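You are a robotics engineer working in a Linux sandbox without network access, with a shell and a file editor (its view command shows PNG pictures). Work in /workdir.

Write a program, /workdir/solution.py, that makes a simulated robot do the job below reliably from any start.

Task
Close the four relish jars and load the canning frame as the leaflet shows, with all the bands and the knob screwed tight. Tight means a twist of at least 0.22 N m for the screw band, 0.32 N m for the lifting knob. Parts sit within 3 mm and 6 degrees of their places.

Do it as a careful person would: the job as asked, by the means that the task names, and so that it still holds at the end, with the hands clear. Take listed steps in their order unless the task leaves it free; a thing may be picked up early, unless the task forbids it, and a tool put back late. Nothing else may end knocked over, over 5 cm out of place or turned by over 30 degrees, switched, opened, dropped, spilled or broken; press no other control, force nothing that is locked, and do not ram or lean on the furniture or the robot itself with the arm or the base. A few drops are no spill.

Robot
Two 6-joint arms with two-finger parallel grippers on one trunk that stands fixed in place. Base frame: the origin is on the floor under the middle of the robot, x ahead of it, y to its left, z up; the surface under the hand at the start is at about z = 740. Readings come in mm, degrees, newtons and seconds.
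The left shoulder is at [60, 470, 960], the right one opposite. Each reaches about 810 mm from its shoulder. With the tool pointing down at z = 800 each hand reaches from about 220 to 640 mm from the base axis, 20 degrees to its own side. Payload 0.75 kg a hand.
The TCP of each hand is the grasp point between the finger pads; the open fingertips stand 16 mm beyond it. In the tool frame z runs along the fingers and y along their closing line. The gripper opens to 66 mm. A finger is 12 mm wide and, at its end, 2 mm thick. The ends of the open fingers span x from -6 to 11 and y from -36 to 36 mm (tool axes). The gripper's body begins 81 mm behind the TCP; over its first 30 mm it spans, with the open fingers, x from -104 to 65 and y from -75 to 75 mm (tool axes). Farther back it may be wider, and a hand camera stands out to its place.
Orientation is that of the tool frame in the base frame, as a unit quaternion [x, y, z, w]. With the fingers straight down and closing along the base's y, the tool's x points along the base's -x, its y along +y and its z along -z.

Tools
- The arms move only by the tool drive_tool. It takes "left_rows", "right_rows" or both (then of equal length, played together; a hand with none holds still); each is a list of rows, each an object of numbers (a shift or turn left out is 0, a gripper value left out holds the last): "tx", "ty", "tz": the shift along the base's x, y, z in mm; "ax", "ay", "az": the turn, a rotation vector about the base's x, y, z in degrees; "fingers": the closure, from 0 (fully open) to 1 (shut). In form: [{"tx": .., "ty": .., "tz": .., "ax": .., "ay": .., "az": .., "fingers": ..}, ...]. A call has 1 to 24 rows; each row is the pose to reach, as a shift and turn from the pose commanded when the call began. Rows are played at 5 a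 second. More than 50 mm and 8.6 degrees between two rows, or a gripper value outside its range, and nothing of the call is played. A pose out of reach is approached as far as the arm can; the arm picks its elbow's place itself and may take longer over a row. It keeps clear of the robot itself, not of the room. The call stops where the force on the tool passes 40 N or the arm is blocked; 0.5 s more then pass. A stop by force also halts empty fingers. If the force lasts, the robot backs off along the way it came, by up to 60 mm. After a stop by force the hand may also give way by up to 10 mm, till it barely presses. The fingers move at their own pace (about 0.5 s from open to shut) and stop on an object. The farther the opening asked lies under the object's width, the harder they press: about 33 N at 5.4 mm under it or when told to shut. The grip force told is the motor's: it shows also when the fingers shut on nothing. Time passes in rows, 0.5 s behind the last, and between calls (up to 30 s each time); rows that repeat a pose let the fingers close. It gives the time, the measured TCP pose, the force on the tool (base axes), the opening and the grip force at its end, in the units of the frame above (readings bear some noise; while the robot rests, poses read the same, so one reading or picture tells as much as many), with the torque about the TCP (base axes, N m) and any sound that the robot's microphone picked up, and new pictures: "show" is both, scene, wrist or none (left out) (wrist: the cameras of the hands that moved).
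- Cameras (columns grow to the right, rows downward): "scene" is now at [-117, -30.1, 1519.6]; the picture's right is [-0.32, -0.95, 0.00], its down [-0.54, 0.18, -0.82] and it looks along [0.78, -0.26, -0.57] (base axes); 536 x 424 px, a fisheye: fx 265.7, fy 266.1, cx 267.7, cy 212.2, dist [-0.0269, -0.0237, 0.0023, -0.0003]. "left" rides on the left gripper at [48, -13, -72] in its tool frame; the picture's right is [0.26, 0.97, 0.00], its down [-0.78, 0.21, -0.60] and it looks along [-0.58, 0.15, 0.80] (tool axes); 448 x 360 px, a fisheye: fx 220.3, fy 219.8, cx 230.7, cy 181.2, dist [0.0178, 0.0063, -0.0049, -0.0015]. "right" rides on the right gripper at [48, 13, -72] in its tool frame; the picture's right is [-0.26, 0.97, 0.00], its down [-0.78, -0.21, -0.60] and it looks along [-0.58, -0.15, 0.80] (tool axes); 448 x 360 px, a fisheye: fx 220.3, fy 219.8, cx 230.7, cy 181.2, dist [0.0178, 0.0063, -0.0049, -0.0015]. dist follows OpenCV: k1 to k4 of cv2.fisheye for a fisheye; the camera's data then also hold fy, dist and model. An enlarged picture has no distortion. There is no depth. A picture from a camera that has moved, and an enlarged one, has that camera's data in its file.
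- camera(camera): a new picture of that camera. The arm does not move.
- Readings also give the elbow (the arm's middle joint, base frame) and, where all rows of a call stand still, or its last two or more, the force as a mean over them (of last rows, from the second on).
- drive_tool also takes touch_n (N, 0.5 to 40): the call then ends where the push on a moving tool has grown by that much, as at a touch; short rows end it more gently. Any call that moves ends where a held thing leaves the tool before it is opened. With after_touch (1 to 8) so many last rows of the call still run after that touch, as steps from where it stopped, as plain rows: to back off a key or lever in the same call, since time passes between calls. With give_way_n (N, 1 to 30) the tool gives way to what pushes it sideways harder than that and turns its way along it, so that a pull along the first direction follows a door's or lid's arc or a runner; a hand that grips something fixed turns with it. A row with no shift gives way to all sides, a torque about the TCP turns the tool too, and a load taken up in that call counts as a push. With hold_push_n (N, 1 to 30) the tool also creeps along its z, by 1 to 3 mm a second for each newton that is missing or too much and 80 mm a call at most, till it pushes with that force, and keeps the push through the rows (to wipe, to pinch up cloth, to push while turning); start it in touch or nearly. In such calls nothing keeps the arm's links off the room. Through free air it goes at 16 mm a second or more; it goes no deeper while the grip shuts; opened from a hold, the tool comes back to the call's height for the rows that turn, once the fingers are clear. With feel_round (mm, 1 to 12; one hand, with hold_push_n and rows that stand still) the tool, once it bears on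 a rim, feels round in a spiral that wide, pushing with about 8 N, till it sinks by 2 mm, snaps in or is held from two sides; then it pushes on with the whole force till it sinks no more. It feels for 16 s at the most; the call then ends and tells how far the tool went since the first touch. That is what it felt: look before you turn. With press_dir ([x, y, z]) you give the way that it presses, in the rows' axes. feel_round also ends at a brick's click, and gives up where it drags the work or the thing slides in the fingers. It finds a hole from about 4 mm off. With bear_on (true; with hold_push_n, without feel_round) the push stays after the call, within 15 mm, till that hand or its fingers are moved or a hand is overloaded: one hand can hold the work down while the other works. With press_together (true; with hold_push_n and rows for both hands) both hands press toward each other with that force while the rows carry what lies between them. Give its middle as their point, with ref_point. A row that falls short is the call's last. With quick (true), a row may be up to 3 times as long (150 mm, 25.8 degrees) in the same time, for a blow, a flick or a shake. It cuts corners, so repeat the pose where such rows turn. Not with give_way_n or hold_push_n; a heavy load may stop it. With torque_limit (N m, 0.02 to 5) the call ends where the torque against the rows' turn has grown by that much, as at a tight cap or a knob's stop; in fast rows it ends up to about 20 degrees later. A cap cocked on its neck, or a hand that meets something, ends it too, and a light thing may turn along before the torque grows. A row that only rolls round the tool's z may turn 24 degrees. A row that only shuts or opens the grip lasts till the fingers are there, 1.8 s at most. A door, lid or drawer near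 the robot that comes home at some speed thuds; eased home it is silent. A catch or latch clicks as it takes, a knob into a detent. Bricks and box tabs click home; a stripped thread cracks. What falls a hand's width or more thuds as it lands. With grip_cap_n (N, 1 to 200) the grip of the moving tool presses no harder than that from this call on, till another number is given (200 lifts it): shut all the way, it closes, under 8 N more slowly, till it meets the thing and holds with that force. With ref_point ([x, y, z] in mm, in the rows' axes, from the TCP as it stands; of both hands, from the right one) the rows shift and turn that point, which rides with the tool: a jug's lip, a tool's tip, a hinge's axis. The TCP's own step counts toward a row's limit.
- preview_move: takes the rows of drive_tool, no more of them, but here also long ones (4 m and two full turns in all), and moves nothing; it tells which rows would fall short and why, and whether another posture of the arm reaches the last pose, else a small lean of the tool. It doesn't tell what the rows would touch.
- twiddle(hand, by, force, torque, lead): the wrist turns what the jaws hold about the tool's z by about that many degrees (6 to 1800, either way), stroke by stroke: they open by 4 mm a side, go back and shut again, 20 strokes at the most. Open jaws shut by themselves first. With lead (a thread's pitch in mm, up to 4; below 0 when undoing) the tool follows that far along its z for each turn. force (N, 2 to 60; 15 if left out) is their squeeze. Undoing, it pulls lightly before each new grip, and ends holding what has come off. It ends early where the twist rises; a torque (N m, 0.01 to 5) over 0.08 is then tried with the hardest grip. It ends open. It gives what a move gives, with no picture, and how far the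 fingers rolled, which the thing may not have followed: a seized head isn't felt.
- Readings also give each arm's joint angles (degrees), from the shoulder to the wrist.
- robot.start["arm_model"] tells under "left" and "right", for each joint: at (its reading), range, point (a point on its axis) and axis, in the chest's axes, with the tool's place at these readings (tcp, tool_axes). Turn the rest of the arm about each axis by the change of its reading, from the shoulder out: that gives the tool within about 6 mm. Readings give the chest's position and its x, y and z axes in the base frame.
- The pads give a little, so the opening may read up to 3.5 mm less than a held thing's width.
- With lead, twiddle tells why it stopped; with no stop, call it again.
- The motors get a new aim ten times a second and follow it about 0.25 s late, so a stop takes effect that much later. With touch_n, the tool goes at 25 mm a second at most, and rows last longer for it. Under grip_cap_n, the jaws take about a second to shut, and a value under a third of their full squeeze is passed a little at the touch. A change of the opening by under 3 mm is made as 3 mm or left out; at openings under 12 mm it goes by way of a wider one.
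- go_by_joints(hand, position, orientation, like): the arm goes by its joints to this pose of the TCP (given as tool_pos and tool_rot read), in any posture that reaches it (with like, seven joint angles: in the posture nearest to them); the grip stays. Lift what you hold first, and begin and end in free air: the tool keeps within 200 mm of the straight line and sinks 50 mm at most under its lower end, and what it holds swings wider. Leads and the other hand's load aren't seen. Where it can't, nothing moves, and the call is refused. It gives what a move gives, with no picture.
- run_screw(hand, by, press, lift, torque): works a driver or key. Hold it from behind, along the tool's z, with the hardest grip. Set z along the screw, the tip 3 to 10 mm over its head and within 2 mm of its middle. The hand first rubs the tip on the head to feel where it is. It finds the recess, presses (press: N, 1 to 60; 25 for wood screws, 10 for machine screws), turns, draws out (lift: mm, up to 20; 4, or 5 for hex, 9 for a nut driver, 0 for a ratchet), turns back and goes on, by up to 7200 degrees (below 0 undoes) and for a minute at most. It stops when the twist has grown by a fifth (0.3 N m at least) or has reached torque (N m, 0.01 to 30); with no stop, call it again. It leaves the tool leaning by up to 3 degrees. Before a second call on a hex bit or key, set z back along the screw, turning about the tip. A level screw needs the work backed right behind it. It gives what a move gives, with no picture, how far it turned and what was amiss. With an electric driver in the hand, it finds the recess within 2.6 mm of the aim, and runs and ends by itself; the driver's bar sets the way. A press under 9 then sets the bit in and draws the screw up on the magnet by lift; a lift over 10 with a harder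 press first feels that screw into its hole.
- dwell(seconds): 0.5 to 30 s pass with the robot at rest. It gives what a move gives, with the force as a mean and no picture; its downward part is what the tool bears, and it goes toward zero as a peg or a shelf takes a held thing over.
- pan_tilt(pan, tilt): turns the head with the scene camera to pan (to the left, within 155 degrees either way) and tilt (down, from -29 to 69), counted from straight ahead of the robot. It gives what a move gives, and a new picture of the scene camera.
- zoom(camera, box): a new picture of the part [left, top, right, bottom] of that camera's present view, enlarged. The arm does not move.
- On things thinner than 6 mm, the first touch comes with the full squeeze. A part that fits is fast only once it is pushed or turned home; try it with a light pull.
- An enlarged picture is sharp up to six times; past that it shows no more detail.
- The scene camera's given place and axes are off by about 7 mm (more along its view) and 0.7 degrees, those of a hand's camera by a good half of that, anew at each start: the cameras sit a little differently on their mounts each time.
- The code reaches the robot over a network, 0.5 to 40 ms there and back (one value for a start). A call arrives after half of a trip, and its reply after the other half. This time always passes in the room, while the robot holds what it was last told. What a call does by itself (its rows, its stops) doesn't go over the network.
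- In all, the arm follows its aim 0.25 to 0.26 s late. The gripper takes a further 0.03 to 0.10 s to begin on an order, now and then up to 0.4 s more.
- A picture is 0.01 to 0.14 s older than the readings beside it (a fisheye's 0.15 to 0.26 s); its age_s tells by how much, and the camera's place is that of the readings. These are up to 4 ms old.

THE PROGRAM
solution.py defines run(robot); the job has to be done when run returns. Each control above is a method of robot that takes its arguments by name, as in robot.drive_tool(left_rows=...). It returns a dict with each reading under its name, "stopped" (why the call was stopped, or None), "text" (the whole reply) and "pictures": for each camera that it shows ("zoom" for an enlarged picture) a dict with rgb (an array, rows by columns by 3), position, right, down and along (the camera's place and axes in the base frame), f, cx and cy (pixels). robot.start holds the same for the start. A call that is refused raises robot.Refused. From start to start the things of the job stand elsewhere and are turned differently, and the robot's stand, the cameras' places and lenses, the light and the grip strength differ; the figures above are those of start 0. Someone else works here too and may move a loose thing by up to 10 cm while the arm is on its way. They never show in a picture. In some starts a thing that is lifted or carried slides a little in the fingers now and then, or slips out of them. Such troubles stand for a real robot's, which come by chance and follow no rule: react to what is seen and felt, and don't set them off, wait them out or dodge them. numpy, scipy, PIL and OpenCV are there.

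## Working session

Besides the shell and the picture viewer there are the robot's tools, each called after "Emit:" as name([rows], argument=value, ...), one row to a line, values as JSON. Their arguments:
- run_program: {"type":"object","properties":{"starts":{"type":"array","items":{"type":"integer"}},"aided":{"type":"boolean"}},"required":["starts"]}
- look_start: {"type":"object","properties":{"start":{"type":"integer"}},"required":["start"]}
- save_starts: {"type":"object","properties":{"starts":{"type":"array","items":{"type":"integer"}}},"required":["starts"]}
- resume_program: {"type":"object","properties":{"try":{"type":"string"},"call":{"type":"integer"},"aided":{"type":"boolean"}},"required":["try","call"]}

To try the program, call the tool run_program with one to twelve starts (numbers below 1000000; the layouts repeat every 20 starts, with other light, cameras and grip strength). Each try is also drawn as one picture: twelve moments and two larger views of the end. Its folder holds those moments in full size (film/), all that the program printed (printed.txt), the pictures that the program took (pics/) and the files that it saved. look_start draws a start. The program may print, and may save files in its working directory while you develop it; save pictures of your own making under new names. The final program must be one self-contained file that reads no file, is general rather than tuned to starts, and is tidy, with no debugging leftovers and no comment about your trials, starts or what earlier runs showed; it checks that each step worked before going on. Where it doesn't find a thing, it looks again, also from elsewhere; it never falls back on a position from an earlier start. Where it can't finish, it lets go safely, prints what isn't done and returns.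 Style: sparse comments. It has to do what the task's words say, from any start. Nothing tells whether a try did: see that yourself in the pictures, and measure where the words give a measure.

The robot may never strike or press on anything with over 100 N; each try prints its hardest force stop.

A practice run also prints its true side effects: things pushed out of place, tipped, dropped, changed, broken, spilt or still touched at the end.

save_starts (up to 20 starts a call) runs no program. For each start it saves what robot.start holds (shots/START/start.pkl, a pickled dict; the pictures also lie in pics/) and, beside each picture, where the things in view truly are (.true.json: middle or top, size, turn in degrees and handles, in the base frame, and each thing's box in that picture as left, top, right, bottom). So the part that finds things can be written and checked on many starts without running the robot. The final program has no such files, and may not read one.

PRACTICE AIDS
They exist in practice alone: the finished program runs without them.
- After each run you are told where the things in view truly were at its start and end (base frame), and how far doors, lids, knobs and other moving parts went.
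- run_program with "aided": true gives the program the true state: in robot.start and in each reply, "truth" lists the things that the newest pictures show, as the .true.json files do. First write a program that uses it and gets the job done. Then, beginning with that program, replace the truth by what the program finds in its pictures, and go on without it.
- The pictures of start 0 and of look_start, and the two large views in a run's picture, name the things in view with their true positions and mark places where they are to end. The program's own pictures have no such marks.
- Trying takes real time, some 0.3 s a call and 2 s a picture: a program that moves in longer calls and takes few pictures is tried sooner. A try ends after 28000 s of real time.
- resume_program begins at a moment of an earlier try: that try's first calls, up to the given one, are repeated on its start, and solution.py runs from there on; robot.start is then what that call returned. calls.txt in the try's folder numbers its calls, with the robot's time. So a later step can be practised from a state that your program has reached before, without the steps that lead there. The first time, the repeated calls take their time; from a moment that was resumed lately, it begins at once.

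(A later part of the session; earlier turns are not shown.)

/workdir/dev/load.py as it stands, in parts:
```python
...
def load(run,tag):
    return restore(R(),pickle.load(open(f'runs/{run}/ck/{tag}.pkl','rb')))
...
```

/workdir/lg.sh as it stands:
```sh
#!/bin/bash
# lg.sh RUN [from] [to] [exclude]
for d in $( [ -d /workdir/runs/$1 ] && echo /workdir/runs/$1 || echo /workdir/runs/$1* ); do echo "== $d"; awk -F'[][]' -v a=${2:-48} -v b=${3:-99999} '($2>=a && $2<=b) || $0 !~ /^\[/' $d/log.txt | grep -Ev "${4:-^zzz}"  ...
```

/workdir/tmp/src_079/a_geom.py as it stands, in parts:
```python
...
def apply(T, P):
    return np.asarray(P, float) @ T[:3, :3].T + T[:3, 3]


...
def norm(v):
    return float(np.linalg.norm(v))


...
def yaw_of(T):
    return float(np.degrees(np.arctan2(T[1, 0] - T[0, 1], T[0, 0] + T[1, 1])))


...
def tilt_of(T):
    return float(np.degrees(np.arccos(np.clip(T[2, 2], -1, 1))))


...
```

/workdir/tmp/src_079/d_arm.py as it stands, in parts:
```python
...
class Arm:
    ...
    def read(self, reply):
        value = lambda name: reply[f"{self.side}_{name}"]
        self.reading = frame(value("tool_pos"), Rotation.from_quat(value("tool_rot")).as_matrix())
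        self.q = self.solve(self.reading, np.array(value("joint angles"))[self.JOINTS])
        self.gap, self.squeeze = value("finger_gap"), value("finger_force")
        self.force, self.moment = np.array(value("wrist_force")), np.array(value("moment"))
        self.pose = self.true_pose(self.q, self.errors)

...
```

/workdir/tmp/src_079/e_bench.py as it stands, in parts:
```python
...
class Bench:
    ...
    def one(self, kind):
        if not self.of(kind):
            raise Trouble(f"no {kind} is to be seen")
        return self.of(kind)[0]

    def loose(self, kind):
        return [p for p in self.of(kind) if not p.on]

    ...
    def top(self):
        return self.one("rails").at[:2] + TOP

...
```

```bash
cd /workdir && cat src/b_shapes.py | sed -n 1,228p
```

```text
# ---------------------------------------------------------------- the parts' shapes

GROUND, METAL, FLANK, GLASS, BLUE, YELLOW, RED, WHITE, GOLD, BLACK, SHADE, WOOD, MIRROR = range(13)
COLOURS = np.array([(1, 1, 1), (1.2, 1.1, 1.08), (.9, .85, .85), (1.12, 1.25, 1.18), (.35, .48, .8), (1.35, 1.1, .3),
                    (1.35, .45, .35), (1.9, 1.8, 1.7), (1.15, .88, .35), (.33, .3, .3), (.5, .5, .48), (1.2, .85, .55),
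                    (.6, .6, .6)])


def circle(r, z, x=0.0, y=0.0, n=72):
    a = (np.arange(n) + .5) * 2 * np.pi / n
    c, s = np.cos(a), np.sin(a)
    return np.c_[x + r * c, y + r * s, np.full(n, z)], np.c_[-s, c, 0 * a]


def segment(a, b, n):
    a, b = np.array(a, float), np.array(b, float)
    return a + np.outer((np.arange(n) + .5) / n, b - a), np.tile(unit(b - a), (n, 1))


def flanks(eye, r, z0, z1, n):
    """The two outlines of an upright cylinder as seen from the eye."""
    spread = np.degrees(np.arccos(min(1.0, r / max(norm(eye[:2]), 1e-6))))
    sides = [r * heading(bearing(eye) + s * spread) for s in (-1, 1)]
    return [segment(p + z0 * UP, p + z1 * UP, n) for p in sides]


def fourfold(curves):
    turns = [rot((0, 0, 90 * k)).T for k in range(4)]
    return [(P @ R, D @ R) for R in turns for P, D in curves]


class Shape:
    """Edges and materials of a part; its origin is the middle of its underside."""
    GRAIN = 0.2

    def __init__(self, radius, height, sections, curves, cylinders=(), solid=None):
        self.radius, self.height, self.cylinders, self.solid = radius, height, cylinders, solid
        self.curves = curves
        self.grid = np.zeros((int(height / self.GRAIN) + 3, int(radius / self.GRAIN) + 3), np.uint8)
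        for material, outline in sections:
            if len(outline) == 4 and np.isscalar(outline[0]):
                r0, r1, z0, z1 = outline
                outline = [(r0, z0), (r1, z0), (r1, z1), (r0, z1)]
            corners = np.round((np.array(outline) / self.GRAIN + (0, 1)) * 16).astype(np.int32)
            cv2.fillPoly(self.grid, [corners], material, shift=4)

    def edges(self, eye):
        curves = self.curves + [c for wall in self.cylinders for c in flanks(eye, *wall)]
        return np.vstack([c[0] for c in curves]), np.vstack([c[1] for c in curves])

    def material(self, P):
        rows = np.clip(P[..., 2] / self.GRAIN + 1.5, 0, self.grid.shape[0] - 1).astype(int)
        cols = np.minimum(np.hypot(P[..., 0], P[..., 1]) / self.GRAIN + .5, self.grid.shape[1] - 1).astype(int)
        found = self.grid[rows, cols]
        if self.solid:
            found = np.maximum(found, self.solid(P[..., 0], np.abs(P[..., 1]), P[..., 2]))
        return found


def square(half, z, n=24):
    return fourfold([segment((half, -half, z), (half, half, z), n)])


def hub(r, z0, z1):
    return [(FLANK, (4.7, r, z0, z1)), (METAL, [(4.7, z1), (r, z1), (7, z1 - 3)]),
            (SHADE, [(0, z0), (5.4, z0), (5.4, z1 - 1.2), (4.6, z1 - .5), (4.1, z1 - 1.2), (4.1, z0 + 1), (0, z0 + 1)])]


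def base_solid(x, y, z):
    out = np.maximum(np.abs(x), y)
    return BLUE * ((out < 85) & (z > 0) & (z < 15.5) & ((z < 4) | (out > 82)))


def plate_solid(x, y, z):
    inset = np.minimum(81 - np.maximum(np.abs(x), y), np.hypot(np.abs(x) - PITCH, y - PITCH) - 28.8)
    return np.where(inset < 30 - z, FLANK, METAL) * ((inset > 0) & (z > 28) & (z < 30) & (np.hypot(x, y) > 4.6))


def cross_solid(x, y, z):
    inset = np.minimum(83.3 - np.maximum(np.abs(x), y), 8 - np.minimum(np.abs(x), y))
    return np.where(inset < 3 - z, FLANK, METAL) * ((inset > 0) & (z > 0) & (z < 3) & (np.hypot(x, y) > 5))


def rails_solid(x, y, z):
    return WOOD * ((np.abs(np.abs(x) - 11) < 3) & (y < 144) & (z > 0) & (z < 8))


def leaflet_solid(x, y, z):
    return WHITE * ((np.abs(x - z / 6 - 2) < 2) & (y < 214) & (z > 0) & (z < 300))


def finger_shape(gap):
    """Both fingers, with the origin between their tips."""
    tip = np.array([(-2, 0, 0), (8.5, 0, 0), (8.5, .1, 0), (-2, .1, 0)])
    root = np.array([(-13.5, 2.9, -36), (19.1, 2.9, -36), (16.2, 13.9, -36), (-13.5, 13.9, -36)])

    def solid(x, y, z):
        t = -z / 36
        across = (y - gap / 2 - 2.9 * t) / (.1 + 10.9 * np.maximum(t, 0))
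        return BLACK * ((t > 0) & (t < 1.6) & (across > 0) & (across < 1) & (x > -2 - 11.5 * t)
                        & (x < 8.5 + (10.6 - 2.9 * across) * t))

    curves = []
    for mirror in ((1, 1, 1), (1, -1, 1)):
        a, b = ((P + (0, gap / 2, 0)) * mirror for P in (tip, root))
        curves += [segment(a[k], b[k], 20) for k in range(4)] + [segment(a[k], a[k + 1], 6) for k in (0, 2)]
    return Shape(80, 1, [], curves, solid=solid)


PITCH = 41.0
SQUARE = ("base", "plate", "cross")
# Parts that may land upside down, and the height about which they then look much the same.
TUMBLING = {"lid": 9.0, "band": 9.5, "knob": 15.7}
SHAPES = {
    "base": Shape(121, 118, [(MIRROR, [(0, 4), (4, 4), (4, 116), (3, 118), (0, 118)]),
                             (METAL, [(0, 115), (3, 118), (0, 118)])],
                  square(85, 0, 40) + square(85, 15.5, 40) + fourfold([segment((85, 85, 0), (85, 85, 15.5), 3)])
                  + [circle(3, 118, n=12)], [(4, 30, 115, 14)], base_solid),
    "plate": Shape(115, 50, hub(9.9, 30, 50), square(81, 28) + square(81, 30)
                   + [circle(r, 49.7, n=30) for r in (4.7, 9.8)]
                   + fourfold([circle(28.8, z, PITCH, PITCH, 36) for z in (28, 30)]),
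                   [(9.9, 30, 50, 6)], plate_solid),
    "jar": Shape(29, 75, [(GLASS, [(0, 0), (28.2, 0), (28.2, 54.3), (23.7, 65), (23.7, 71.4), (19.3, 71.4),
                                   (19.3, 75), (17.05, 75), (17.05, 50), (0, 50)]),
                          (YELLOW, (27.2, 28.2, 4, 52.5)), (SHADE, (17.05, 17.65, 66.2, 74.4)),
                          (YELLOW, (0, 17.75, 40, 66.2))],
                 [circle(*c) for c in ((28.2, 4), (28.2, 52.5), (28.2, 54.3), (23.7, 71.4), (17.05, 74.4),
                                       (16.9, 66.2), (19.3, 74.4))], [(28.2, 6, 52.5, 14), (23.7, 65, 71.4, 3)]),
    "ring": Shape(24, 4, [(RED, (19.7, 23.6, 0, 4))], [circle(r, z) for r in (19.7, 23.6) for z in (.4, 3.6)]
                  + [circle(23.2, z, n=40) for z in (0, 4)]),
    "lid": Shape(24, 12, [(WHITE, [(0, 0), (16, 0), (16, 6.5), (23.4, 6.5), (23.4, 11.5), (22.7, 12), (0, 12)])],
                 [circle(23.4, 6.5), circle(23.4, 11.5)], [(23.4, 6.5, 11.5, 3)]),
    "band": Shape(28, 19, [(GOLD, [(24, 0), (26.8, 0), (26.8, 18.4), (26.3, 19), (17.85, 19), (17.85, 16.5),
                                   (24, 16.5)]), (SHADE, (0, 23.8, 0, .5))],
                  [circle(*c) for c in ((26.8, .2), (26.8, 18.4), (17.85, 18.6), (17.85, 16.5))],
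                  [(26.8, 0, 18.4, 8)]),
    "cross": Shape(90, 18, hub(12, 0, 18),
                   fourfold([segment((14, y, z), (83.3, y, z), 14) for y in (-8, 8) for z in (0, 3)]
                            + [segment((83.3, -8, z), (83.3, 8, z), 4) for z in (0, 3)])
                   + [circle(r, 17.7, n=40) for r in (4.7, 11.9)], [(12, 4, 17, 6)], cross_solid),
    "knob": Shape(20, 24, [(BLACK, [(0, 0), (9.5, 0), (9.5, 12), (18.2, 12), (18.2, 19.5), (14.8, 24), (0, 24)])],
                  [circle(9.5, 0, n=40), circle(18.2, 12), circle(18.2, 19.5), circle(14.8, 24)],
                  [(18.2, 12, 19.5, 5), (9.5, 0, 12, 4)]),
    "rails": Shape(145, 8, [], [segment((x, -144, z), (x, 144, z), 60) for x in (-14, -8, 8, 14) for z in (0, 8)]
                   + [segment((x - 3, y, 8), (x + 3, y, 8), 10) for x in (-11, 11) for y in (-144, 144)],
                   solid=rails_solid),
    "leaflet": Shape(215, 60, [], [segment((0, -214, 0), (0, 214, 0), 30)]
                     + [segment((0, y, 0), (10, y, 60), 20) for y in (-214, 214)], solid=leaflet_solid),
}


# ---------------------------------------------------------------- keeping clear

class Bulk:
    """The room a thing takes: upright tubes (r0, r1, z0, z1) and boxes (two corners)."""

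    def __init__(self, tubes=(), boxes=()):
        self.tubes, self.boxes = tubes, np.array(boxes, float).reshape(-1, 2, 3)
        self.radius = max([t[1] for t in tubes] + [norm(np.abs(b[:, :2]).max(0)) for b in self.boxes])
        rims = [circle(r, z, n=int(r) + 6)[0] for _, r, *heights in tubes for z in heights]
        self.points = np.vstack(rims + [lattice(*b, 12) for b in self.boxes if b[1, 2] < 40] + [(0, 0, 0)])

    def distance(self, P, enough):
        """The least signed distance of the points, given as three rows, unless that is more than enough."""
        low, high = P.min(1) - max(enough, 0), P.max(1) + max(enough, 0)
        gaps = [np.maximum(a[:, None] - P, P - b[:, None]) for a, b in self.boxes if (a < high).all() and (b > low).all()]
        for r0, r1, z0, z1 in self.tubes:
            if z1 > low[2]:
                r = np.sqrt(P[0] ** 2 + P[1] ** 2)
                gaps.append(np.array([np.maximum(r - r1, r0 - r if r0 else -r1), np.maximum(z0 - P[2], P[2] - z1)]))
        for gap in gaps:
            deepest = gap.max(0).min()
            enough = min(enough, deepest if deepest < 0 else np.sqrt(np.square(np.maximum(gap, 0)).sum(0).min()))
        return float(enough)


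def lattice(low, high, step):
    ticks = [np.linspace(a, b, int(np.ceil((b - a) / step)) + 1) for a, b in zip(low, high)]
    return np.stack(np.meshgrid(*ticks), -1).reshape(-1, 3)


@lru_cache(maxsize=None)
def hand_points(opening):
    """Points on the fingers, the camera and the gripper's body, in the tool's frame."""
    depth = (-81, -45, -20, 16)
    fingers = []
    for z in np.linspace(-81, 16, 21):
        x0, x1, y0, y1 = (np.interp(z, depth, v) for v in ((-32, -28, -14, -2.5), (32, 29, 19, 9), (3, 3, 2.5, 0),
                                                           (36, 23, 14, 1.5)))
        fingers.append(lattice((x0, y0, z), (x1, y1, z), 8) + (0, opening / 2, 0))
    fingers = np.vstack(fingers)
    return np.vstack([fingers, fingers * (1, -1, 1), lattice((32, -32, -81), (66, 32, -62), 10),
                      lattice((-38, -76, -81), (38, 76, -81), 10), lattice((-106, -28, -81), (-38, 28, -81), 10),
                      lattice((-40, -76, -115), (66, 76, -115), 30), lattice((-122, -28, -145), (-122, 28, -100), 30),
                      lattice((-40, -40, -230), (40, 40, -160), 80)])


def furniture(right, left):
    """The rails, the wall, and the leaflet that leans on it between these two edges."""
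    return Bulk([], [[(x - 3, -144, 0), (x + 3, 144, 8)] for x in (-11, 11)] + [[(366, -1500, 0), (600, 1500, 900)]]
                + [[(294 + z / 6.5, right, z), (400, left, z + 52)] for z in range(0, 300, 50)])


# The rails are the landmark of the table: its top, the leaflet and the wall are given from their middle.
TOP = np.array([(-80, -630), (370, 470)])
BULKS = {
    "base": Bulk([(0, 4.1, 0, 118)], [[(-85, -85, 0), (85, 85, 15.5)]]),
    "plate": Bulk([(0, 9.9, 30, 50)], [[(-81, -81, 0), (81, 81, 30)]]),
    "jar": Bulk([(0, 28.2, 0, 57), (0, 23.7, 57, 71.5), (0, 19.3, 71.5, 75)]),
    "ring": Bulk([(19.7, 23.6, 0, 4)]),
    "lid": Bulk([(0, 16.5, 0, 6), (0, 23.4, 6, 12)]),
    "band": Bulk([(0, 26.8, 0, 19)]),
    "cross": Bulk([(0, 12, 0, 18)], [[(-83.3, -8, 0), (83.3, 8, 3)], [(-8, -83.3, 0), (8, 83.3, 3)]]),
    "knob": Bulk([(0, 9.5, 0, 12), (0, 18.2, 12, 24)]),
    "rails": furniture(-400, 220),
}


def clearance(P, parts, enough=40.0):
    """How far these points stay from the parts, up to a distance that is enough."""
    P = np.ascontiguousarray(P.T)
    low, high = P[:2].min(1), P[:2].max(1)
    middles = np.reshape([part.at[:2] for part in parts], (-1, 2))
    for part, away in zip(parts, np.linalg.norm(np.clip(middles, low, high) - middles, axis=1)):
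        if away < part.bulk.radius + enough + 20:
            enough = part.bulk.distance(part.pose[:3, :3].T @ (P - part.at[:, None]), enough)
    return enough
```

```bash
cd /workdir && ./lg.sh 079_start143 880 1000 'JUDGE|^ |peck|home' | head -70; echo; ./lg.sh 079_start145 530 840 'JUDGE|^ |peck|home' | grep -Ev '\] (m |grip|sits|touch|pinch)' | head -70
```

```text
== /workdir/runs/079_start143
[882] HUNT lid [549.7 357.7 836.4] 0.32 [560.1 359.6 815.7] tilt 112 err [-5.8 -10.2 -8.5] tilt 112/0
[889] HUNT lid [570.1 345. 785.9] 0.46 [487.7 374.3 848.9] tilt 153 err [0.7 -0.8 21.6] tilt 153/0
[895] stock [1, 4, 4, 1, 4, 1, 4, 1]
[895] fetch lid [398. 416.3 740. ] left True G(-15,0,0,-15.000127610005512)
[898] m lid 0.92 [1.5 0.3 -4.4 0.1] err [1.9 4.8 -4.4] tilt 0/180
[900] m lid 0.95 [0.1 0.4 -4.4 0. ] err [2. 5.2 -4.4] tilt 0/180
[905] at grasp lid G(-15,0,0,-15.000127610005512) [0.2 -0.2 0.1] [-1.1 0.9 1.4]
[907] TROUBLE the fingers missed the lid ['place_lid', 'fetch', 'take', 'close_on']
[914] stock [1, 4, 4, 1, 4, 1, 3, 1]
[921] HUNT lid [403. 419.2 746. ] 0.61 [400. 419.2 754.9] tilt 173 err [-1.3 3.9 2.9] tilt 173/180
[927] stock [1, 4, 4, 1, 4, 1, 3, 1]
[934] HUNT lid [557.7 373.2 835.3] 0.39 [542.9 371.2 839.8] tilt 92 err [-21.6 1. 17.6] tilt 92/0
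[940] HUNT lid [404.2 25.3 761. ] 0.31 [443.5 -36.7 783.2] tilt 104 
[947] HUNT lid [705.8 51.8 759.3] 0.4 [760. 120.8 761.1] tilt 78 
[953] stock [1, 4, 4, 1, 4, 1, 4, 1]
[953] TROUBLE the lid is out of reach ['place_lid', 'fetch']
[957] stock [1, 4, 4, 1, 4, 1, 4, 1]
[957] TROUBLE the lid is out of reach ['place_lid', 'fetch']
[961] stock [1, 4, 4, 1, 4, 1, 4, 1]
[961] TROUBLE the lid is out of reach ['place_lid', 'fetch']
[965] stock [1, 4, 4, 1, 4, 1, 4, 1]
[965] TROUBLE the lid is out of reach ['place_lid', 'fetch']
[969] stock [1, 4, 4, 1, 4, 1, 4, 1]
[969] TROUBLE the lid is out of reach ['place_lid', 'fetch']
[973] stock [1, 4, 4, 1, 4, 1, 4, 1]
[973] TROUBLE the lid is out of reach ['place_lid', 'fetch']
[977] stock [1, 4, 4, 1, 4, 1, 4, 1]
[977] TROUBLE the lid is out of reach ['place_lid', 'fetch']
[981] stock [1, 4, 4, 1, 4, 1, 4, 1]
[981] TROUBLE the lid is out of reach ['place_lid', 'fetch']
[985] stock [1, 4, 4, 1, 4, 1, 4, 1]
[985] TROUBLE the lid is out of reach ['place_lid', 'fetch']
[989] stock [1, 4, 4, 1, 4, 1, 4, 1]
[989] TROUBLE the lid is out of reach ['place_lid', 'fetch']
[989] Traceback (most recent call last):
<run_path>.Trouble: the lid is out of reach

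[989] CHECKPOINT end clock 1381.3 real 2103

== /workdir/runs/079_start145
[531] CHECKPOINT ring4 clock 631.8 real 972
[531] fetch lid [413.9 -28. 740. ] left True G(-60,15,0,-60.00942265281442)
[543] at grasp lid G(-60,15,0,-60.00942265281442) [-0.6 1.2 -2.8] [-3.4 3.7 1.4]
[550] INJECT lid [-27.3 -10.4 139.5] 16/48
[550] TROUBLE injected drop ['place_lid', 'bring', 'sight_from', 'travel', 'follow']
[557] stock [1, 4, 4, 1, 4, 1, 3, 1]
[564] HUNT lid [502. 476.7 886.2] 0.38 [472.5 478.3 803.5] tilt 92 
[570] stock [1, 4, 4, 1, 4, 1, 3, 1]
[577] HUNT lid [588.8 -324.2 765.8] 0.0
[586] HUNT lid [738.6 23.2 761.7] 0.41 [756.4 -1.1 767.4] tilt 126 
[595] HUNT lid [403.6 -170.6 768.1] 0.34 [410.4 -174.1 764.2] tilt 88 err [3.5 -1.2 18.4] tilt 88/0
[595] fetch lid [415.2 -174.9 740. ] right False G(45,0,0,44.98690807618109)
[605] at grasp lid G(45,0,0,44.98690807618109) [-0. -0.6 -0.3] [0.1 -0.2 0.9]
[613] set down lid [1.3 1.6 1.5] [-1.3 -0.1 10.9]
[616] fetch lid [409.3 -25.6 740. ] left True G(-60,10,0,-59.69235732509696)
[635] at grasp lid G(-60,10,0,-59.69235732509696) [0.1 -0. 0.3] [-3.9 4.1 0.9]
[655] lid down [1.7 -0.3 1.7] [-2.8 -0.7 9.8]
[670] CHECKPOINT lid1 clock 895.2 real 1346
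[670] fetch lid [600. -229.9 740. ] right False G(30,10,0,29.988610168300557)
[686] at grasp lid G(30,10,0,29.988610168300557) [-0.6 -0.5 -3.1] [-4.5 -2.1 0.8]
[695] set down lid [0.2 0.8 1.6] [-4.6 -5.9 5.6]
[699] fetch lid [410.1 8.2 740. ] left True G(-60,10,0,-74.81661276592297)
[711] at grasp lid G(-60,10,0,-74.81661276592297) [-0.4 -1.4 0. ] [-1.9 2.4 0.9]
[732] lid down [1.5 -0.1 3.1] [-0.9 -0.1 8.6]
[745] CHECKPOINT lid2 clock 989.6 real 1441
[745] fetch lid [602.4 -330.6 740. ] right False G(15,0,0,14.985651757322497)
[759] at grasp lid G(15,0,0,14.985651757322497) [0.1 -0.1 -0.1] [-2.5 -0.9 0.4]
[768] set down lid [-0.2 0.5 1.9] [-3. -4.8 6.4]
[774] fetch lid [404.5 -34.3 740. ] left True G(-60,15,0,-74.64322360999374)
[785] at grasp lid G(-60,15,0,-74.64322360999374) [-0.3 0. -0. ] [-4. 4.3 0.9]
[807] lid down [1.2 -0.1 2.6] [-2.3 -0.8 6.4]
[820] CHECKPOINT lid3 clock 1082.8 real 1537
[826] stock [1, 4, 4, 1, 4, 1, 4, 1]
[826] TROUBLE the lid is out of reach ['place_lid', 'fetch']
[830] stock [1, 4, 4, 1, 4, 1, 4, 1]
[830] TROUBLE the lid is out of reach ['place_lid', 'fetch']
[834] stock [1, 4, 4, 1, 4, 1, 4, 1]
[834] TROUBLE the lid is out of reach ['place_lid', 'fetch']
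[838] stock [1, 4, 4, 1, 4, 1, 4, 1]
[838] TROUBLE the lid is out of reach ['place_lid', 'fetch']
<run_path>.Trouble: the lid is out of reach
```

```bash
cd /workdir && ./lg.sh 079_start143 840 925 'JUDGE|^ |peck|home' | head -40; ls runs/079_start143 runs/079_start143/ck; ls runs/079_start143/dbg | tail -30; cat dbg.py; cat dev/devlib.py
```

```text
== /workdir/runs/079_start143
[841] at grasp lid G(-45,25,0,-74.89545656265362) [-0.6 0.7 -0.5] [-3. 4.5 1.1]
[844] grip lid 0.93 [0.2 0.4 -0.2 0. ] err [3.5 5.8 -0.5] [6.4 0.4 22.1]
[844] grip lid 0.93 [0.1 0.5 -0.1 -0. ] err [3.5 5.9 -0.5] [6.4 0.4 22. ]
[848] INJECT lid [-60.7 25.6 102.6] 12/52
[848] TROUBLE injected drop ['place_lid', 'bring', 'sight_from', 'travel', 'follow']
[855] stock [1, 4, 4, 1, 4, 1, 3, 1]
[862] HUNT lid [483.8 451.4 849.7] 0.7 [400.7 418.4 756.2] tilt 173 err [0.5 4.4 4.2] tilt 173/180
[868] stock [1, 4, 4, 1, 4, 1, 3, 1]
[875] HUNT lid [557.6 373.2 835.4] 0.4 [567.3 372.4 812. ] tilt 91 err [-2.7 -8.2 -10.1] tilt 91/0
[882] HUNT lid [549.7 357.7 836.4] 0.32 [560.1 359.6 815.7] tilt 112 err [-5.8 -10.2 -8.5] tilt 112/0
[889] HUNT lid [570.1 345. 785.9] 0.46 [487.7 374.3 848.9] tilt 153 err [0.7 -0.8 21.6] tilt 153/0
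[895] stock [1, 4, 4, 1, 4, 1, 4, 1]
[895] fetch lid [398. 416.3 740. ] left True G(-15,0,0,-15.000127610005512)
[898] m lid 0.92 [1.5 0.3 -4.4 0.1] err [1.9 4.8 -4.4] tilt 0/180
[900] m lid 0.95 [0.1 0.4 -4.4 0. ] err [2. 5.2 -4.4] tilt 0/180
[905] at grasp lid G(-15,0,0,-15.000127610005512) [0.2 -0.2 0.1] [-1.1 0.9 1.4]
[907] TROUBLE the fingers missed the lid ['place_lid', 'fetch', 'take', 'close_on']
[914] stock [1, 4, 4, 1, 4, 1, 3, 1]
[921] HUNT lid [403. 419.2 746. ] 0.61 [400. 419.2 754.9] tilt 173 err [-1.3 3.9 2.9] tilt 173/180
<run_path>.Trouble: the lid is out of reach

runs/079_start143:
calls.txt
ck
dbg
film
film.png
fits.pkl
log.txt
pics
printed.txt
solution.py
trace.pkl

runs/079_start143/ck:
begun.pkl
end.pkl
jar1.pkl
jar2.pkl
jar3.pkl
jar4.pkl
lid1.pkl
lid2.pkl
lid3.pkl
plate1.pkl
ring1.pkl
ring2.pkl
ring3.pkl
ring4.pkl
0818_grip_lid.jpg
0834_measure_lid.jpg
0836_measure_lid.jpg
0844_grip_lid.jpg
0862_hunt0.jpg
0862_hunt1.jpg
0862_hunt2.jpg
0875_hunt0.jpg
0875_hunt1.jpg
0875_hunt2.jpg
0882_hunt0.jpg
0882_hunt1.jpg
0882_hunt2.jpg
0889_hunt0.jpg
0889_hunt1.jpg
0889_hunt2.jpg
0898_measure_lid.jpg
0900_measure_lid.jpg
0921_hunt0.jpg
0921_hunt1.jpg
0921_hunt2.jpg
0934_hunt0.jpg
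0934_hunt1.jpg
0934_hunt2.jpg
0940_hunt0.jpg
0940_hunt1.jpg
0940_hunt2.jpg
0947_hunt0.jpg
0947_hunt1.jpg
0947_hunt2.jpg
import sys,glob,cv2,numpy as np
run=sys.argv[1] if sys.argv[1]!='-' else sorted(glob.glob('/workdir/runs/*'))[-1]
if not run.startswith('/'): run=sorted(glob.glob(f'/workdir/runs/{run}*'))[0]
fs=sorted(glob.glob(run+'/dbg/*.jpg')); sel=sys.argv[2] if len(sys.argv)>2 else 'True'
fs=[f for f in fs if eval(sel,dict(n=int(f.split('/')[-1][:4]),t=f.split('/')[-1][5:-4]))]
c=int(sys.argv[3]) if len(sys.argv)>3 else 4; S=int(sys.argv[4]) if len(sys.argv)>4 else 400
fs=fs[:24]; M=np.zeros((S*((len(fs)+c-1)//c),S*min(c,len(fs)),3),np.uint8)
for k,f in enumerate(fs):
    i=cv2.imread(f); s=S/max(i.shape[:2]); i=cv2.resize(i,None,fx=s,fy=s,interpolation=cv2.INTER_AREA if s<1 else cv2.INTER_CUBIC)[:S,:S]
    M[k//c*S:k//c*S+i.shape[0],k%c*S:k%c*S+i.shape[1]]=i
cv2.imwrite('/workdir/tmp/a.png',M)


import pickle, os, time, base64, traceback, copy
np.set_printoptions(precision=1,suppress=True,linewidth=200)
KIND={'canning frame base':'base','jar spacer plate':'plate','corn relish jar':'jar','sealing ring':'ring','jar lid':'lid','hold-down cross':'cross','screw band':'band','lifting knob':'knob'}
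class Spy:
    def __init__(s,r): s.r=r; s.n=0; s.start=r.start; s.Refused=r.Refused; s.last=r.start; s.truth=r.start.get('truth'); s.clock=0
    def __getattr__(s,name):
        f=getattr(s.r,name)
        def g(**k):
            rep=f(**k); s.n+=1; s.last=rep; s.clock=rep.get('clock',s.clock)
            if rep.get('truth'): s.truth=rep['truth']
            if rep.get('stopped') or rep.get('sound'): log('STOP',rep.get('stopped'),rep.get('sound'))
            return rep
        return g
G={'troubles':0,'max':3,'stop':None}
class Halt(Exception): pass
def log(*a):
    with open('log.txt','a') as f: print(f'[{G["spy"].n}]',*[round(x,2) if isinstance(x,float) else x for x in a],file=f)
def tr(kind,at):
    c=[t for t in G['spy'].truth or [] if KIND.get(t['name'])==kind]
    return min(c,key=lambda t:norm(t['centre'][:2]-at[:2])) if c else None
def err(p):
    t=tr(p.kind,p.middle)
    if not t or norm(t['centre'][:2]-p.middle[:2])>45+90*(p.kind=='base'): return ''
    return f"err {apply(p.pose,(0,0,p.shape.height/2))-t['centre']} tilt {tilt_of(p.pose):.0f}/{t['tilt']}"+(f" yaw {wrap(yaw_of(p.pose)-t['yaw']-45*(p.kind=='cross'),90):.1f}" if p.kind in SQUARE else '')
def draw(view,outlines,name):
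    im=np.clip(view.rgb*110,0,255).astype(np.uint8)[...,::-1].copy()
    im[view.clear==0]=im[view.clear==0]//4*3+np.uint8([30,0,30])
    for o in outlines:
        if not len(o) or o.view is not view: continue
        P,uv,n,g=o.project(); _,_,off,cl=o.measure(4)
        for p,f,c in zip(uv,off,cl):
            cv2.circle(im,(int(p[0]*16),int(p[1]*16)),14,(0,255,0) if abs(f)<1.5 and c>.3 else (255,0,255),-1,cv2.LINE_AA,4)
    cv2.putText(im,f'{G["spy"].n} {name}',(4,14),0,.5,(0,255,255),1)
    os.makedirs('dbg',exist_ok=True); cv2.imwrite(f'dbg/{G["spy"].n:04d}_{name}.jpg',im,[cv2.IMWRITE_JPEG_QUALITY,88])
def note(tag,*a):
    if tag in('measure','grip'):
        part,loose,O,views,share=a
        if len(views)>1 or views[0].q is None: return
        draw(views[0],O,f'{tag}_{part.kind}'); h=views[0].owner.held
        log(tag,part.kind,f'{share:.2f}',offset(part.pose,loose[part][0])[[0,1,2,5]],err(part),*(['| held',f'{agreement(O,[h]):.2f}',offset(h.pose,loose[h][0])[:3],err(h)] if h in loose and tag!='grip' else []),*([inv(views[0].owner.pose)[:3]@part.pose[:,3]] if tag=='grip' else []))
    elif tag=='hunt':
        kind,spot,share,part,views=a; log('HUNT',kind,spot,share,*([part.at,f'tilt {tilt_of(part.pose):.0f}',err(part)] if part else []))
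        for k,v in enumerate(views): draw(v,[Outline(v,part,G['job'].parts)] if part else [],f'hunt{k}')
    elif tag=='checkpoint':
        checkpoint(G['job'],a[0])
        if a[0]==G['stop']: raise Halt()
    elif tag=='trouble':
        log('TROUBLE',a[0],[f'{f.name}' for f in traceback.extract_tb(a[0].__traceback__)][2:]); G['troubles']+=1; print(G['spy'].n,'trouble',a[0])
        if G['troubles']>=G['max']: raise Halt()
    else: log(tag,*a)
def checkpoint(b,tag):
    def plain(o): return {k:v for k,v in o.__dict__.items() if k not in('lens','held','robot','shape','on','bulk')}
    ix=lambda p: b.parts.index(p) if p in b.parts else None
    d=dict(arms=[plain(a) for a in b.arms],held=[ix(a.held) for a in b.arms],head=plain(b.head),job={k:v for k,v in b.__dict__.items() if k not in('robot','left','right','arms','head','parts','lost','decoys','dice') and not callable(v)},
           parts=[plain(p) for p in b.parts],leaflet=[p.bulk.boxes[-1][:,1] for p in b.of('rails')],on=[ix(p.on) for p in b.parts],n=b.robot.n,lens=[{**o.lens.__dict__,'rgb':None,'clear':None} for o in (b.left,b.right,b.head)])
    os.makedirs('ck',exist_ok=True); pickle.dump(d,open(f'ck/{tag}.pkl','wb')); log('CHECKPOINT',tag,f'clock {b.robot.clock} real {time.time()-G["t0"]:.0f}'); G['last']=tag
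    if tag[:4] in('band','cros','knob','end'): log('JUDGE',judge())
def restore(robot,d):
    b=Job.__new__(Job); b.robot=robot; robot.n=d['n']; b.unrest=0; b.__dict__.update(d['job']); b.lost=[]; b.decoys=[]; b.dice=np.random.default_rng(0)
    def new(c,x): o=c.__new__(c); o.__dict__.update(x); return o
    b.left,b.right=b.arms=tuple(new(Arm,x) for x in d['arms']); b.head=new(Head,d['head']); b.parts=[new(Part,{**Part(x['kind'],None).__dict__,**x}) for x in d['parts']]
    for e in d.get('leaflet',[]): b.one('rails').bulk=furniture(*e)
    for p,k in zip(b.parts,d['on']): p.on=None if k is None else b.parts[k]
    for o,l in zip((b.left,b.right,b.head),d['lens']): o.robot=robot; o.lens=new(View,l)
    for a,h in zip(b.arms,d['held']): a.held=None if h is None else b.parts[h]
    return b
_call=Arm.call
def traced(s,name,**k):
    rep=_call(s,name,**k); st=[f.name for f in traceback.extract_stack()[:-1]]; st=st[st.index('run')+1:] if 'run' in st else st
    G['pending']=(s,dict(n=s.robot.n,side=s.side,stack=st,clock=rep['clock'],q=s.q,raw=np.array(rep[s.side+'_joint angles'])[s.JOINTS],reading=s.reading,command=s.command,pose=s.pose,at=s.at,force=s.force,moment=s.moment,gap=s.gap,squeeze=s.squeeze,sense=s.sense,held=s.held and s.held.kind,sag=s.sag(s.pose),text=rep['text'].split('\n')[0][:0]+str(rep['stopped'] or rep['text'][-200:]).replace('\n',' ') if rep['stopped'] or 'out of reach' in rep['text'] else ''))
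    return rep
_drive=Arm.drive
def drive(s,*a,**k):
    try: return _drive(s,*a,**k)
    finally:
        if G.get('pending'):
            d=G.pop('pending')[1]; d['qc']=s.q_command
            with open('trace.pkl','ab') as f: pickle.dump(d,f)
            if d['text']: log('TEXT',d['text'])
Arm.call,Arm.drive=traced,drive
BLOB=None
def go(job): job.work(); job.survey()
def run(robot):
    robot=G['spy']=Spy(robot); G['t0']=time.time()
    if G.get('lottery'): lottery(robot)
    job=G['job']=restore(robot,pickle.loads(base64.b64decode(BLOB))) if BLOB else Job(robot)
    try:
        if not BLOB:
            job.begin()
            for p in job.parts: log(p.kind,p.at,err(p))
            log('leaflet',job.one('rails').bulk.boxes[-1][:,1]); note('checkpoint','begun')
        go(job)
    except Halt: pass
    except Exception: log(traceback.format_exc()); print(traceback.format_exc()[-300:])
    print('last',G.get('last'),'real',round(time.time()-G['t0'])); checkpoint(job,'end')
def judge():
    T=G['spy'].truth or []; by=lambda k:[t for t in T if KIND.get(t['name'])==k]; c=lambda t:np.array(t['centre'],float); out=[]
    for ref in ('base','plate'):
        if by(ref):
            B=standing(*c(by(ref)[0]),by(ref)[0]['yaw']); rel=[apply(inv(B),c(j)) for j in by('jar')]
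            out.append(f"jars/{ref} "+' '.join(f"{norm(np.abs(r[:2])-41):.1f}" for r in rel if norm(r[:2])<70))
    if by('base'):
        b=by('base')[0]
        for k in ('plate','cross','knob'):
            for t in by(k):
                if norm((c(t)-c(b))[:2])<30: out.append(f"{k} {norm((c(t)-c(b))[:2]):.1f} z{c(t)[2]:.1f} t{t['tilt']} y{wrap(t['yaw']-b['yaw'],90):.0f}")
    for k in ('ring','lid','band'):
        s=[f"{norm((c(t)-c(j))[:2]):.1f}/z{c(t)[2]:.1f}/t{t['tilt']}"+(f"/a{wrap(t['yaw']-j['yaw']):.0f}" if k=='band' else '') for j in by('jar') for t in by(k) if norm((c(t)-c(j))[:2])<20]
        if s: out.append(k+' '+' '.join(s))
    return ' | '.join(out)
import zlib
_vinit=View.__init__
def vinit(s,picture,grey=None): _vinit(s,picture,grey); s.crc=zlib.crc32(np.ascontiguousarray(picture['rgb']).tobytes()); s.grey=grey
View.__init__=vinit
_fit=fit
def fit(views,loose,others=(),spans=(8,6,4,3,2,2)):
    if len(views)==1 and getattr(views[0],'q',None) is not None and all(isinstance(p,Part) and p.kind!='fingers' for p in loose):
        v=views[0]; P=list(loose)+[p for p in others if p not in loose]
        with open('fits.pkl','ab') as f: pickle.dump(dict(n=G['spy'].n,stack=[x.name for x in traceback.extract_stack()[-7:-1]],crc=v.crc,grey=v.grey,pose=v.pose,mask=zlib.compress(v.clear.tobytes()),spans=spans,
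            parts=[(p.kind,p.pose,p.level,P.index(p.on) if p.on in P else None) for p in P],loose=list(loose.values()),held=P.index(v.owner.held) if v.owner.held in P else None,tool=v.owner.pose,gap=v.owner.gap,
            truth=[{k:t[k] for k in('name','centre','yaw','tilt')} for t in G['spy'].truth or [] if t['name'] in KIND]),f)
    return _fit(views,loose,others,spans)
```

```bash
cd /workdir && python dbg.py 079_start143 "n in (862,898,900,921)" 4 440
```

```text
(no output)
```

View /workdir/tmp/a.png

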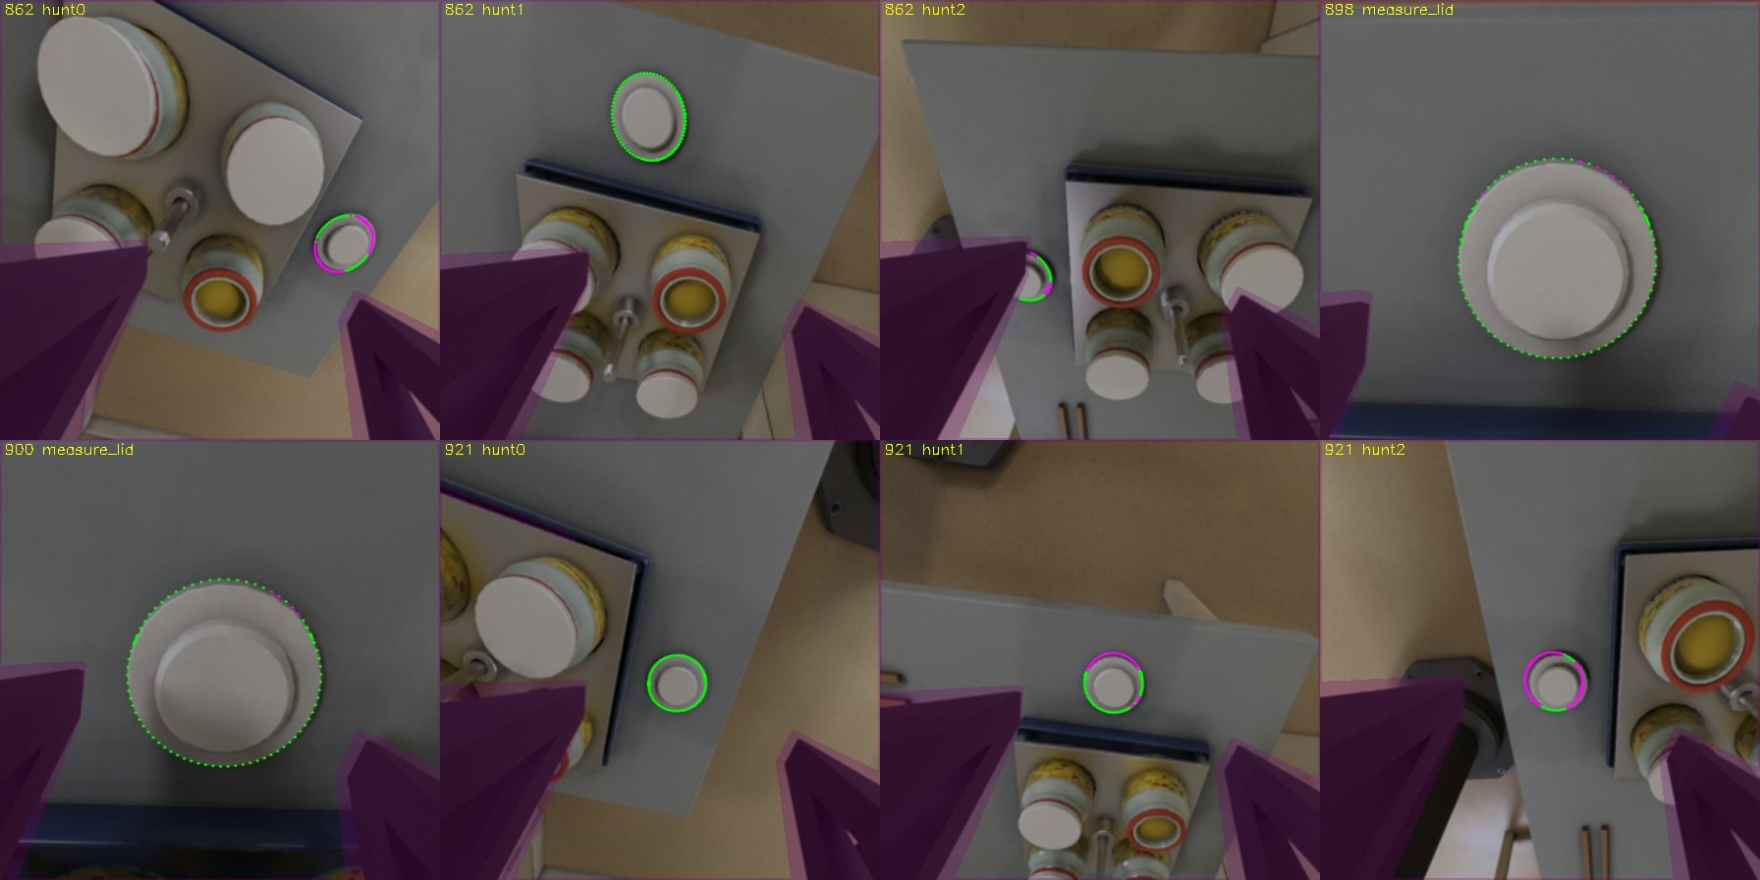

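```bash
cd /workdir && cat > tmp/q.py <<'E'
exec(open('dev/load.py').read())
np.set_printoptions(precision=1,suppress=True)
for run,k in (('079_start143','lid'),('079_start145','lid'),('079_start146','ring'),('079_start151','cross'),('079_start152','band')):
    j=load(run,'end'); B=j.one('base').pose
    print(run,'base',B[:3,3],yaw_of(B),'top',j.top.ravel())
    for p in j.loose(k): print('  ',p.kind,p.at,'tilt',tilt_of(p.pose),'rel',apply(inv(B),p.middle),p.fallen,'r',norm((p.at-j.left.shoulder)[:2]))
E
python tmp/q.py; ./lg.sh 079_start146 560 700 'JUDGE|^ |peck|home' | grep -Ev '\] (m |grip|sits|touch|pinch)' | head -24;  ./lg.sh 079_start152 1380 1500 'JUDGE|^ |peck|home' | grep -Ev '\] (m |grip|sits|touch|pinch|twist|turn)' | head -24; ./lg.sh 079_start151 1500 2500 'JUDGE|^ |peck|home' | grep -Ev '\] (sits|touch|pinch|twist|turn)' | grep -A40 'INJECT cross'
```

```text
079_start143 base [529.3 423.7 740. ] -1.9716501892635379 top [ 347.5 -528.2  797.5  571.8]
   lid [743.3 -90.4 740. ] tilt 0.0 rel [ 231.5 -506.4    6. ] False r 883.789382213302
079_start145 base [526.  475.7 740. ] 4.322065935247364 top [ 347.7 -426.4  797.7  673.6]
   lid [774.6 227.7 740. ] tilt 0.0 rel [ 229.3 -266.     6. ] False r 754.6396883681319
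079_start146 base [510.7 364.9 740. ] -1.0758191405896618 top [ 299.4 -529.5  749.4  570.5]
   ring [583.3 430.6 777.5] tilt 50.631001646471454 rel [72.3 68.3 38.8] True r 524.7194620682951
079_start151 base [496.  300.2 740. ] 2.3891613381131296 top [ 244.  -577.5  694.   522.5]
079_start152 base [496.4 325.6 740. ] -14.86496754727442 top [ 246.1 -575.8  696.1  524.2]
   band [666.7 250.1 740. ] tilt 0.0 rel [184.1 -29.3   9.5] False r 645.2753755914237
== /workdir/runs/079_start146
[561] stock [1, 4, 4, 1, 2, 1, 4, 1]
[568] HUNT ring [445.8 84.1 741.2] 1.0 [461.6 131.8 741.7] tilt 1 err [5.7 1.8 1.7] tilt 1/0
[575] HUNT ring [584.4 431.8 779.3] 0.96 [583.2 430.9 777.4] tilt 51 err [6.2 2.1 1.6] tilt 51/51
[575] fetch ring [461.6 131.8 740. ] left True G(-60,0,0,-127.7958193064299)
[583] at grasp ring G(-60,0,0,-127.7958193064299) [-1.2 1.4 0.3] [-0.9 1.3 1. ]
[602] ring down [0. 0.5 0.4] [1.8 0.2 1.5]
[607] CHECKPOINT ring3 clock 866.2 real 1325
[607] TROUBLE the ring is out of reach ['place_ring', 'fetch']
[614] stock [1, 4, 4, 1, 3, 1, 4, 1]
[621] HUNT ring [584.8 431.8 778.7] 0.95 [583.2 430.9 778.1] tilt 51 err [6.1 2.1 2.4] tilt 51/51
[621] TROUBLE the ring is out of reach ['place_ring', 'fetch']
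[628] stock [1, 4, 4, 1, 3, 1, 4, 1]
[635] HUNT ring [584.5 431.5 779.3] 0.94 [583.1 430.8 777.9] tilt 51 err [6.1 2. 2.2] tilt 51/51
[635] TROUBLE the ring is out of reach ['place_ring', 'fetch']
[642] stock [1, 4, 4, 1, 3, 1, 4, 1]
[649] HUNT ring [584.5 431.5 779.2] 0.94 [583.3 430.9 777.8] tilt 51 err [6.3 2.1 2. ] tilt 51/51
[649] TROUBLE the ring is out of reach ['place_ring', 'fetch']
[656] stock [1, 4, 4, 1, 3, 1, 4, 1]
[663] HUNT ring [584.6 431.6 779. ] 0.95 [585.3 433.1 779.9] tilt 129 err [6.3 1.9 1.7] tilt 129/51
[663] TROUBLE the ring is out of reach ['place_ring', 'fetch']
[670] stock [1, 4, 4, 1, 3, 1, 4, 1]
[677] HUNT ring [584.6 431.9 778.7] 0.97 [583.2 430.7 777.7] tilt 51 err [6.2 1.9 1.9] tilt 51/51
[677] TROUBLE the ring is out of reach ['place_ring', 'fetch']
== /workdir/runs/079_start152
[1392] at grasp band G(-60,10,0,-89.64155812361452) [-0. -0.5 -1. ] [-3.1 4.8 1.5]
[1399] INJECT band [64.1 27.6 116.5] 15/38
[1399] TROUBLE injected drop ['place_band', 'bring', 'sight_from', 'travel', 'follow']
[1406] stock [1, 4, 3, 1, 4, 1, 4, 1]
[1413] HUNT band [568.7 342.3 873.2] 0.93 [664.5 251.7 740.4] tilt 1 
[1413] TROUBLE the band is out of reach ['place_band', 'fetch']
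[1420] stock [1, 4, 4, 1, 4, 1, 4, 1]
[1420] TROUBLE the band is out of reach ['place_band', 'fetch']
[1424] stock [1, 4, 4, 1, 4, 1, 4, 1]
[1424] TROUBLE the band is out of reach ['place_band', 'fetch']
[1428] stock [1, 4, 4, 1, 4, 1, 4, 1]
[1428] TROUBLE the band is out of reach ['place_band', 'fetch']
[1432] stock [1, 4, 4, 1, 4, 1, 4, 1]
[1432] TROUBLE the band is out of reach ['place_band', 'fetch']
[1436] stock [1, 4, 4, 1, 4, 1, 4, 1]
[1436] TROUBLE the band is out of reach ['place_band', 'fetch']
[1440] stock [1, 4, 4, 1, 4, 1, 4, 1]
[1440] TROUBLE the band is out of reach ['place_band', 'fetch']
[1444] stock [1, 4, 4, 1, 4, 1, 4, 1]
[1444] TROUBLE the band is out of reach ['place_band', 'fetch']
[1448] stock [1, 4, 4, 1, 4, 1, 4, 1]
[1448] TROUBLE the band is out of reach ['place_band', 'fetch']
[1452] stock [1, 4, 4, 1, 4, 1, 4, 1]
[1765] INJECT cross [4.8 -60.9 118.8] 18/31
[1765] TROUBLE injected drop ['place_cross', 'bring', 'sight_from', 'travel', 'follow']
[1772] stock [1, 4, 4, 1, 4, 1, 4, 0]
[1779] HUNT cross [505. 247.7 880. ] 0.4 [502.1 306.2 795.6] tilt 24 
[1785] stock [1, 4, 4, 1, 4, 1, 4, 0]
[1792] HUNT cross [513.7 113.2 753.3] 0.76 [513.2 100.6 755. ] tilt 1 err [-0.9 4.5 15. ] tilt 1/180 yaw 0.2
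[1792] fetch cross [513.2 100.6 755. ] left True G(-15,10,0,-50.192546945790816)
[1794] m cross 0.66 [0.3 0.4 -1.6 -0.2] err [0.5 4.9 13.4] tilt 1/180 yaw 0.0
[1796] m cross 0.60 [-0.4 0.7 -1.2 0.1] err [0.2 5.7 12.2] tilt 0/180 yaw 0.1
[1802] at grasp cross G(-15,10,0,-50.192546945790816) [0.3 0.1 0.1] [1. -1.5 1.1]
[1804] TROUBLE the fingers missed the cross ['place_cross', 'fetch', 'take', 'close_on']
[1811] stock [1, 4, 4, 1, 4, 1, 4, 0]
[1818] HUNT cross [514.2 101.7 761.2] 0.77 [513.4 100.1 754.4] tilt 0 err [-0.6 4. 14.4] tilt 0/180 yaw 0.1
[1818] fetch cross [513.4 100.1 754.4] left True G(-15,10,0,-50.072778338231)
[1820] m cross 0.68 [0.1 -0.5 -1.1 -0. ] err [0.6 4.7 13.3] tilt 1/180 yaw 0.1
[1822] m cross 0.55 [0.1 0.6 -0. 0.2] err [0.9 5.3 13.3] tilt 0/180 yaw 0.3
[1827] at grasp cross G(-15,10,0,-50.072778338231) [-1.7 1.7 -0.3] [-2.4 2.4 1.2]
[1829] TROUBLE the fingers missed the cross ['place_cross', 'fetch', 'take', 'close_on']
[1836] stock [1, 4, 4, 1, 4, 1, 4, 0]
[1843] HUNT cross [514.9 101.3 762.3] 0.76 [513.3 100.2 754.8] tilt 0 err [-0.8 4.2 14.8] tilt 0/180 yaw 0.0
[1843] fetch cross [513.3 100.2 754.8] left True G(-30,10,0,-65.03166794598745)
[1845] m cross 0.73 [0.3 -0.5 -1.5 0.1] err [0.7 4.9 13.3] tilt 0/180 yaw 0.1
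[1847] m cross 0.58 [0.6 0.9 -0.5 -0. ] err [1.3 5.7 12.8] tilt 1/180 yaw 0.1
[1853] at grasp cross G(-30,10,0,-65.03166794598745) [0.1 0.1 -0. ] [-3.3 2.9 0.7]
[1855] TROUBLE the fingers missed the cross ['place_cross', 'fetch', 'take', 'close_on']
[1862] stock [1, 4, 4, 1, 4, 1, 4, 0]
[1869] HUNT cross [515.3 101.7 761.8] 0.76 [513.5 100.2 754.3] tilt 0 err [-0.5 4.2 14.3] tilt 0/180 yaw 0.1
[1869] fetch cross [513.5 100.2 754.3] left True G(-60,10,0,-95.06632179126449)
[1871] m cross 0.70 [0.2 -0.7 -1.1 -0.1] err [0.8 4.7 13.1] tilt 0/180 yaw -0.0
[1873] m cross 0.60 [0.2 0.2 0.8 0.2] err [1.1 4.9 13.9] tilt 0/180 yaw 0.1
[1878] at grasp cross G(-60,10,0,-95.06632179126449) [-0.4 0.5 -0.8] [-4.2 3.4 1.3]
[1880] TROUBLE the fingers missed the cross ['place_cross', 'fetch', 'take', 'close_on']
[1887] stock [1, 4, 4, 1, 4, 1, 4, 0]
[1894] HUNT cross [515.1 100.9 762.9] 0.76 [513.4 100.2 754.7] tilt 0 err [-0.7 4.1 14.7] tilt 0/180 yaw 0.0
[1894] fetch cross [513.4 100.2 754.7] left True G(0,10,0,-35.04492372254509)
[1896] m cross 0.68 [1.2 0.9 -2.3 0.1] err [0.5 5. 12.4] tilt 0/180 yaw 0.1
[1898] m cross 0.53 [0.5 0.7 0.6 0.2] err [1.1 5.5 13. ] tilt 1/180 yaw 0.4
[1904] at grasp cross G(0,10,0,-35.04492372254509) [-1.4 -0.5 0.1] [-0.4 0.7 1.5]
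[1906] TROUBLE the fingers missed the cross ['place_cross', 'fetch', 'take', 'close_on']
[1913] stock [1, 4, 4, 1, 4, 1, 4, 0]
[1920] HUNT cross [515.1 101.5 762. ] 0.75 [513.6 100.2 754.5] tilt 0 err [-0.4 4.2 14.5] tilt 0/180 yaw 0.0
```

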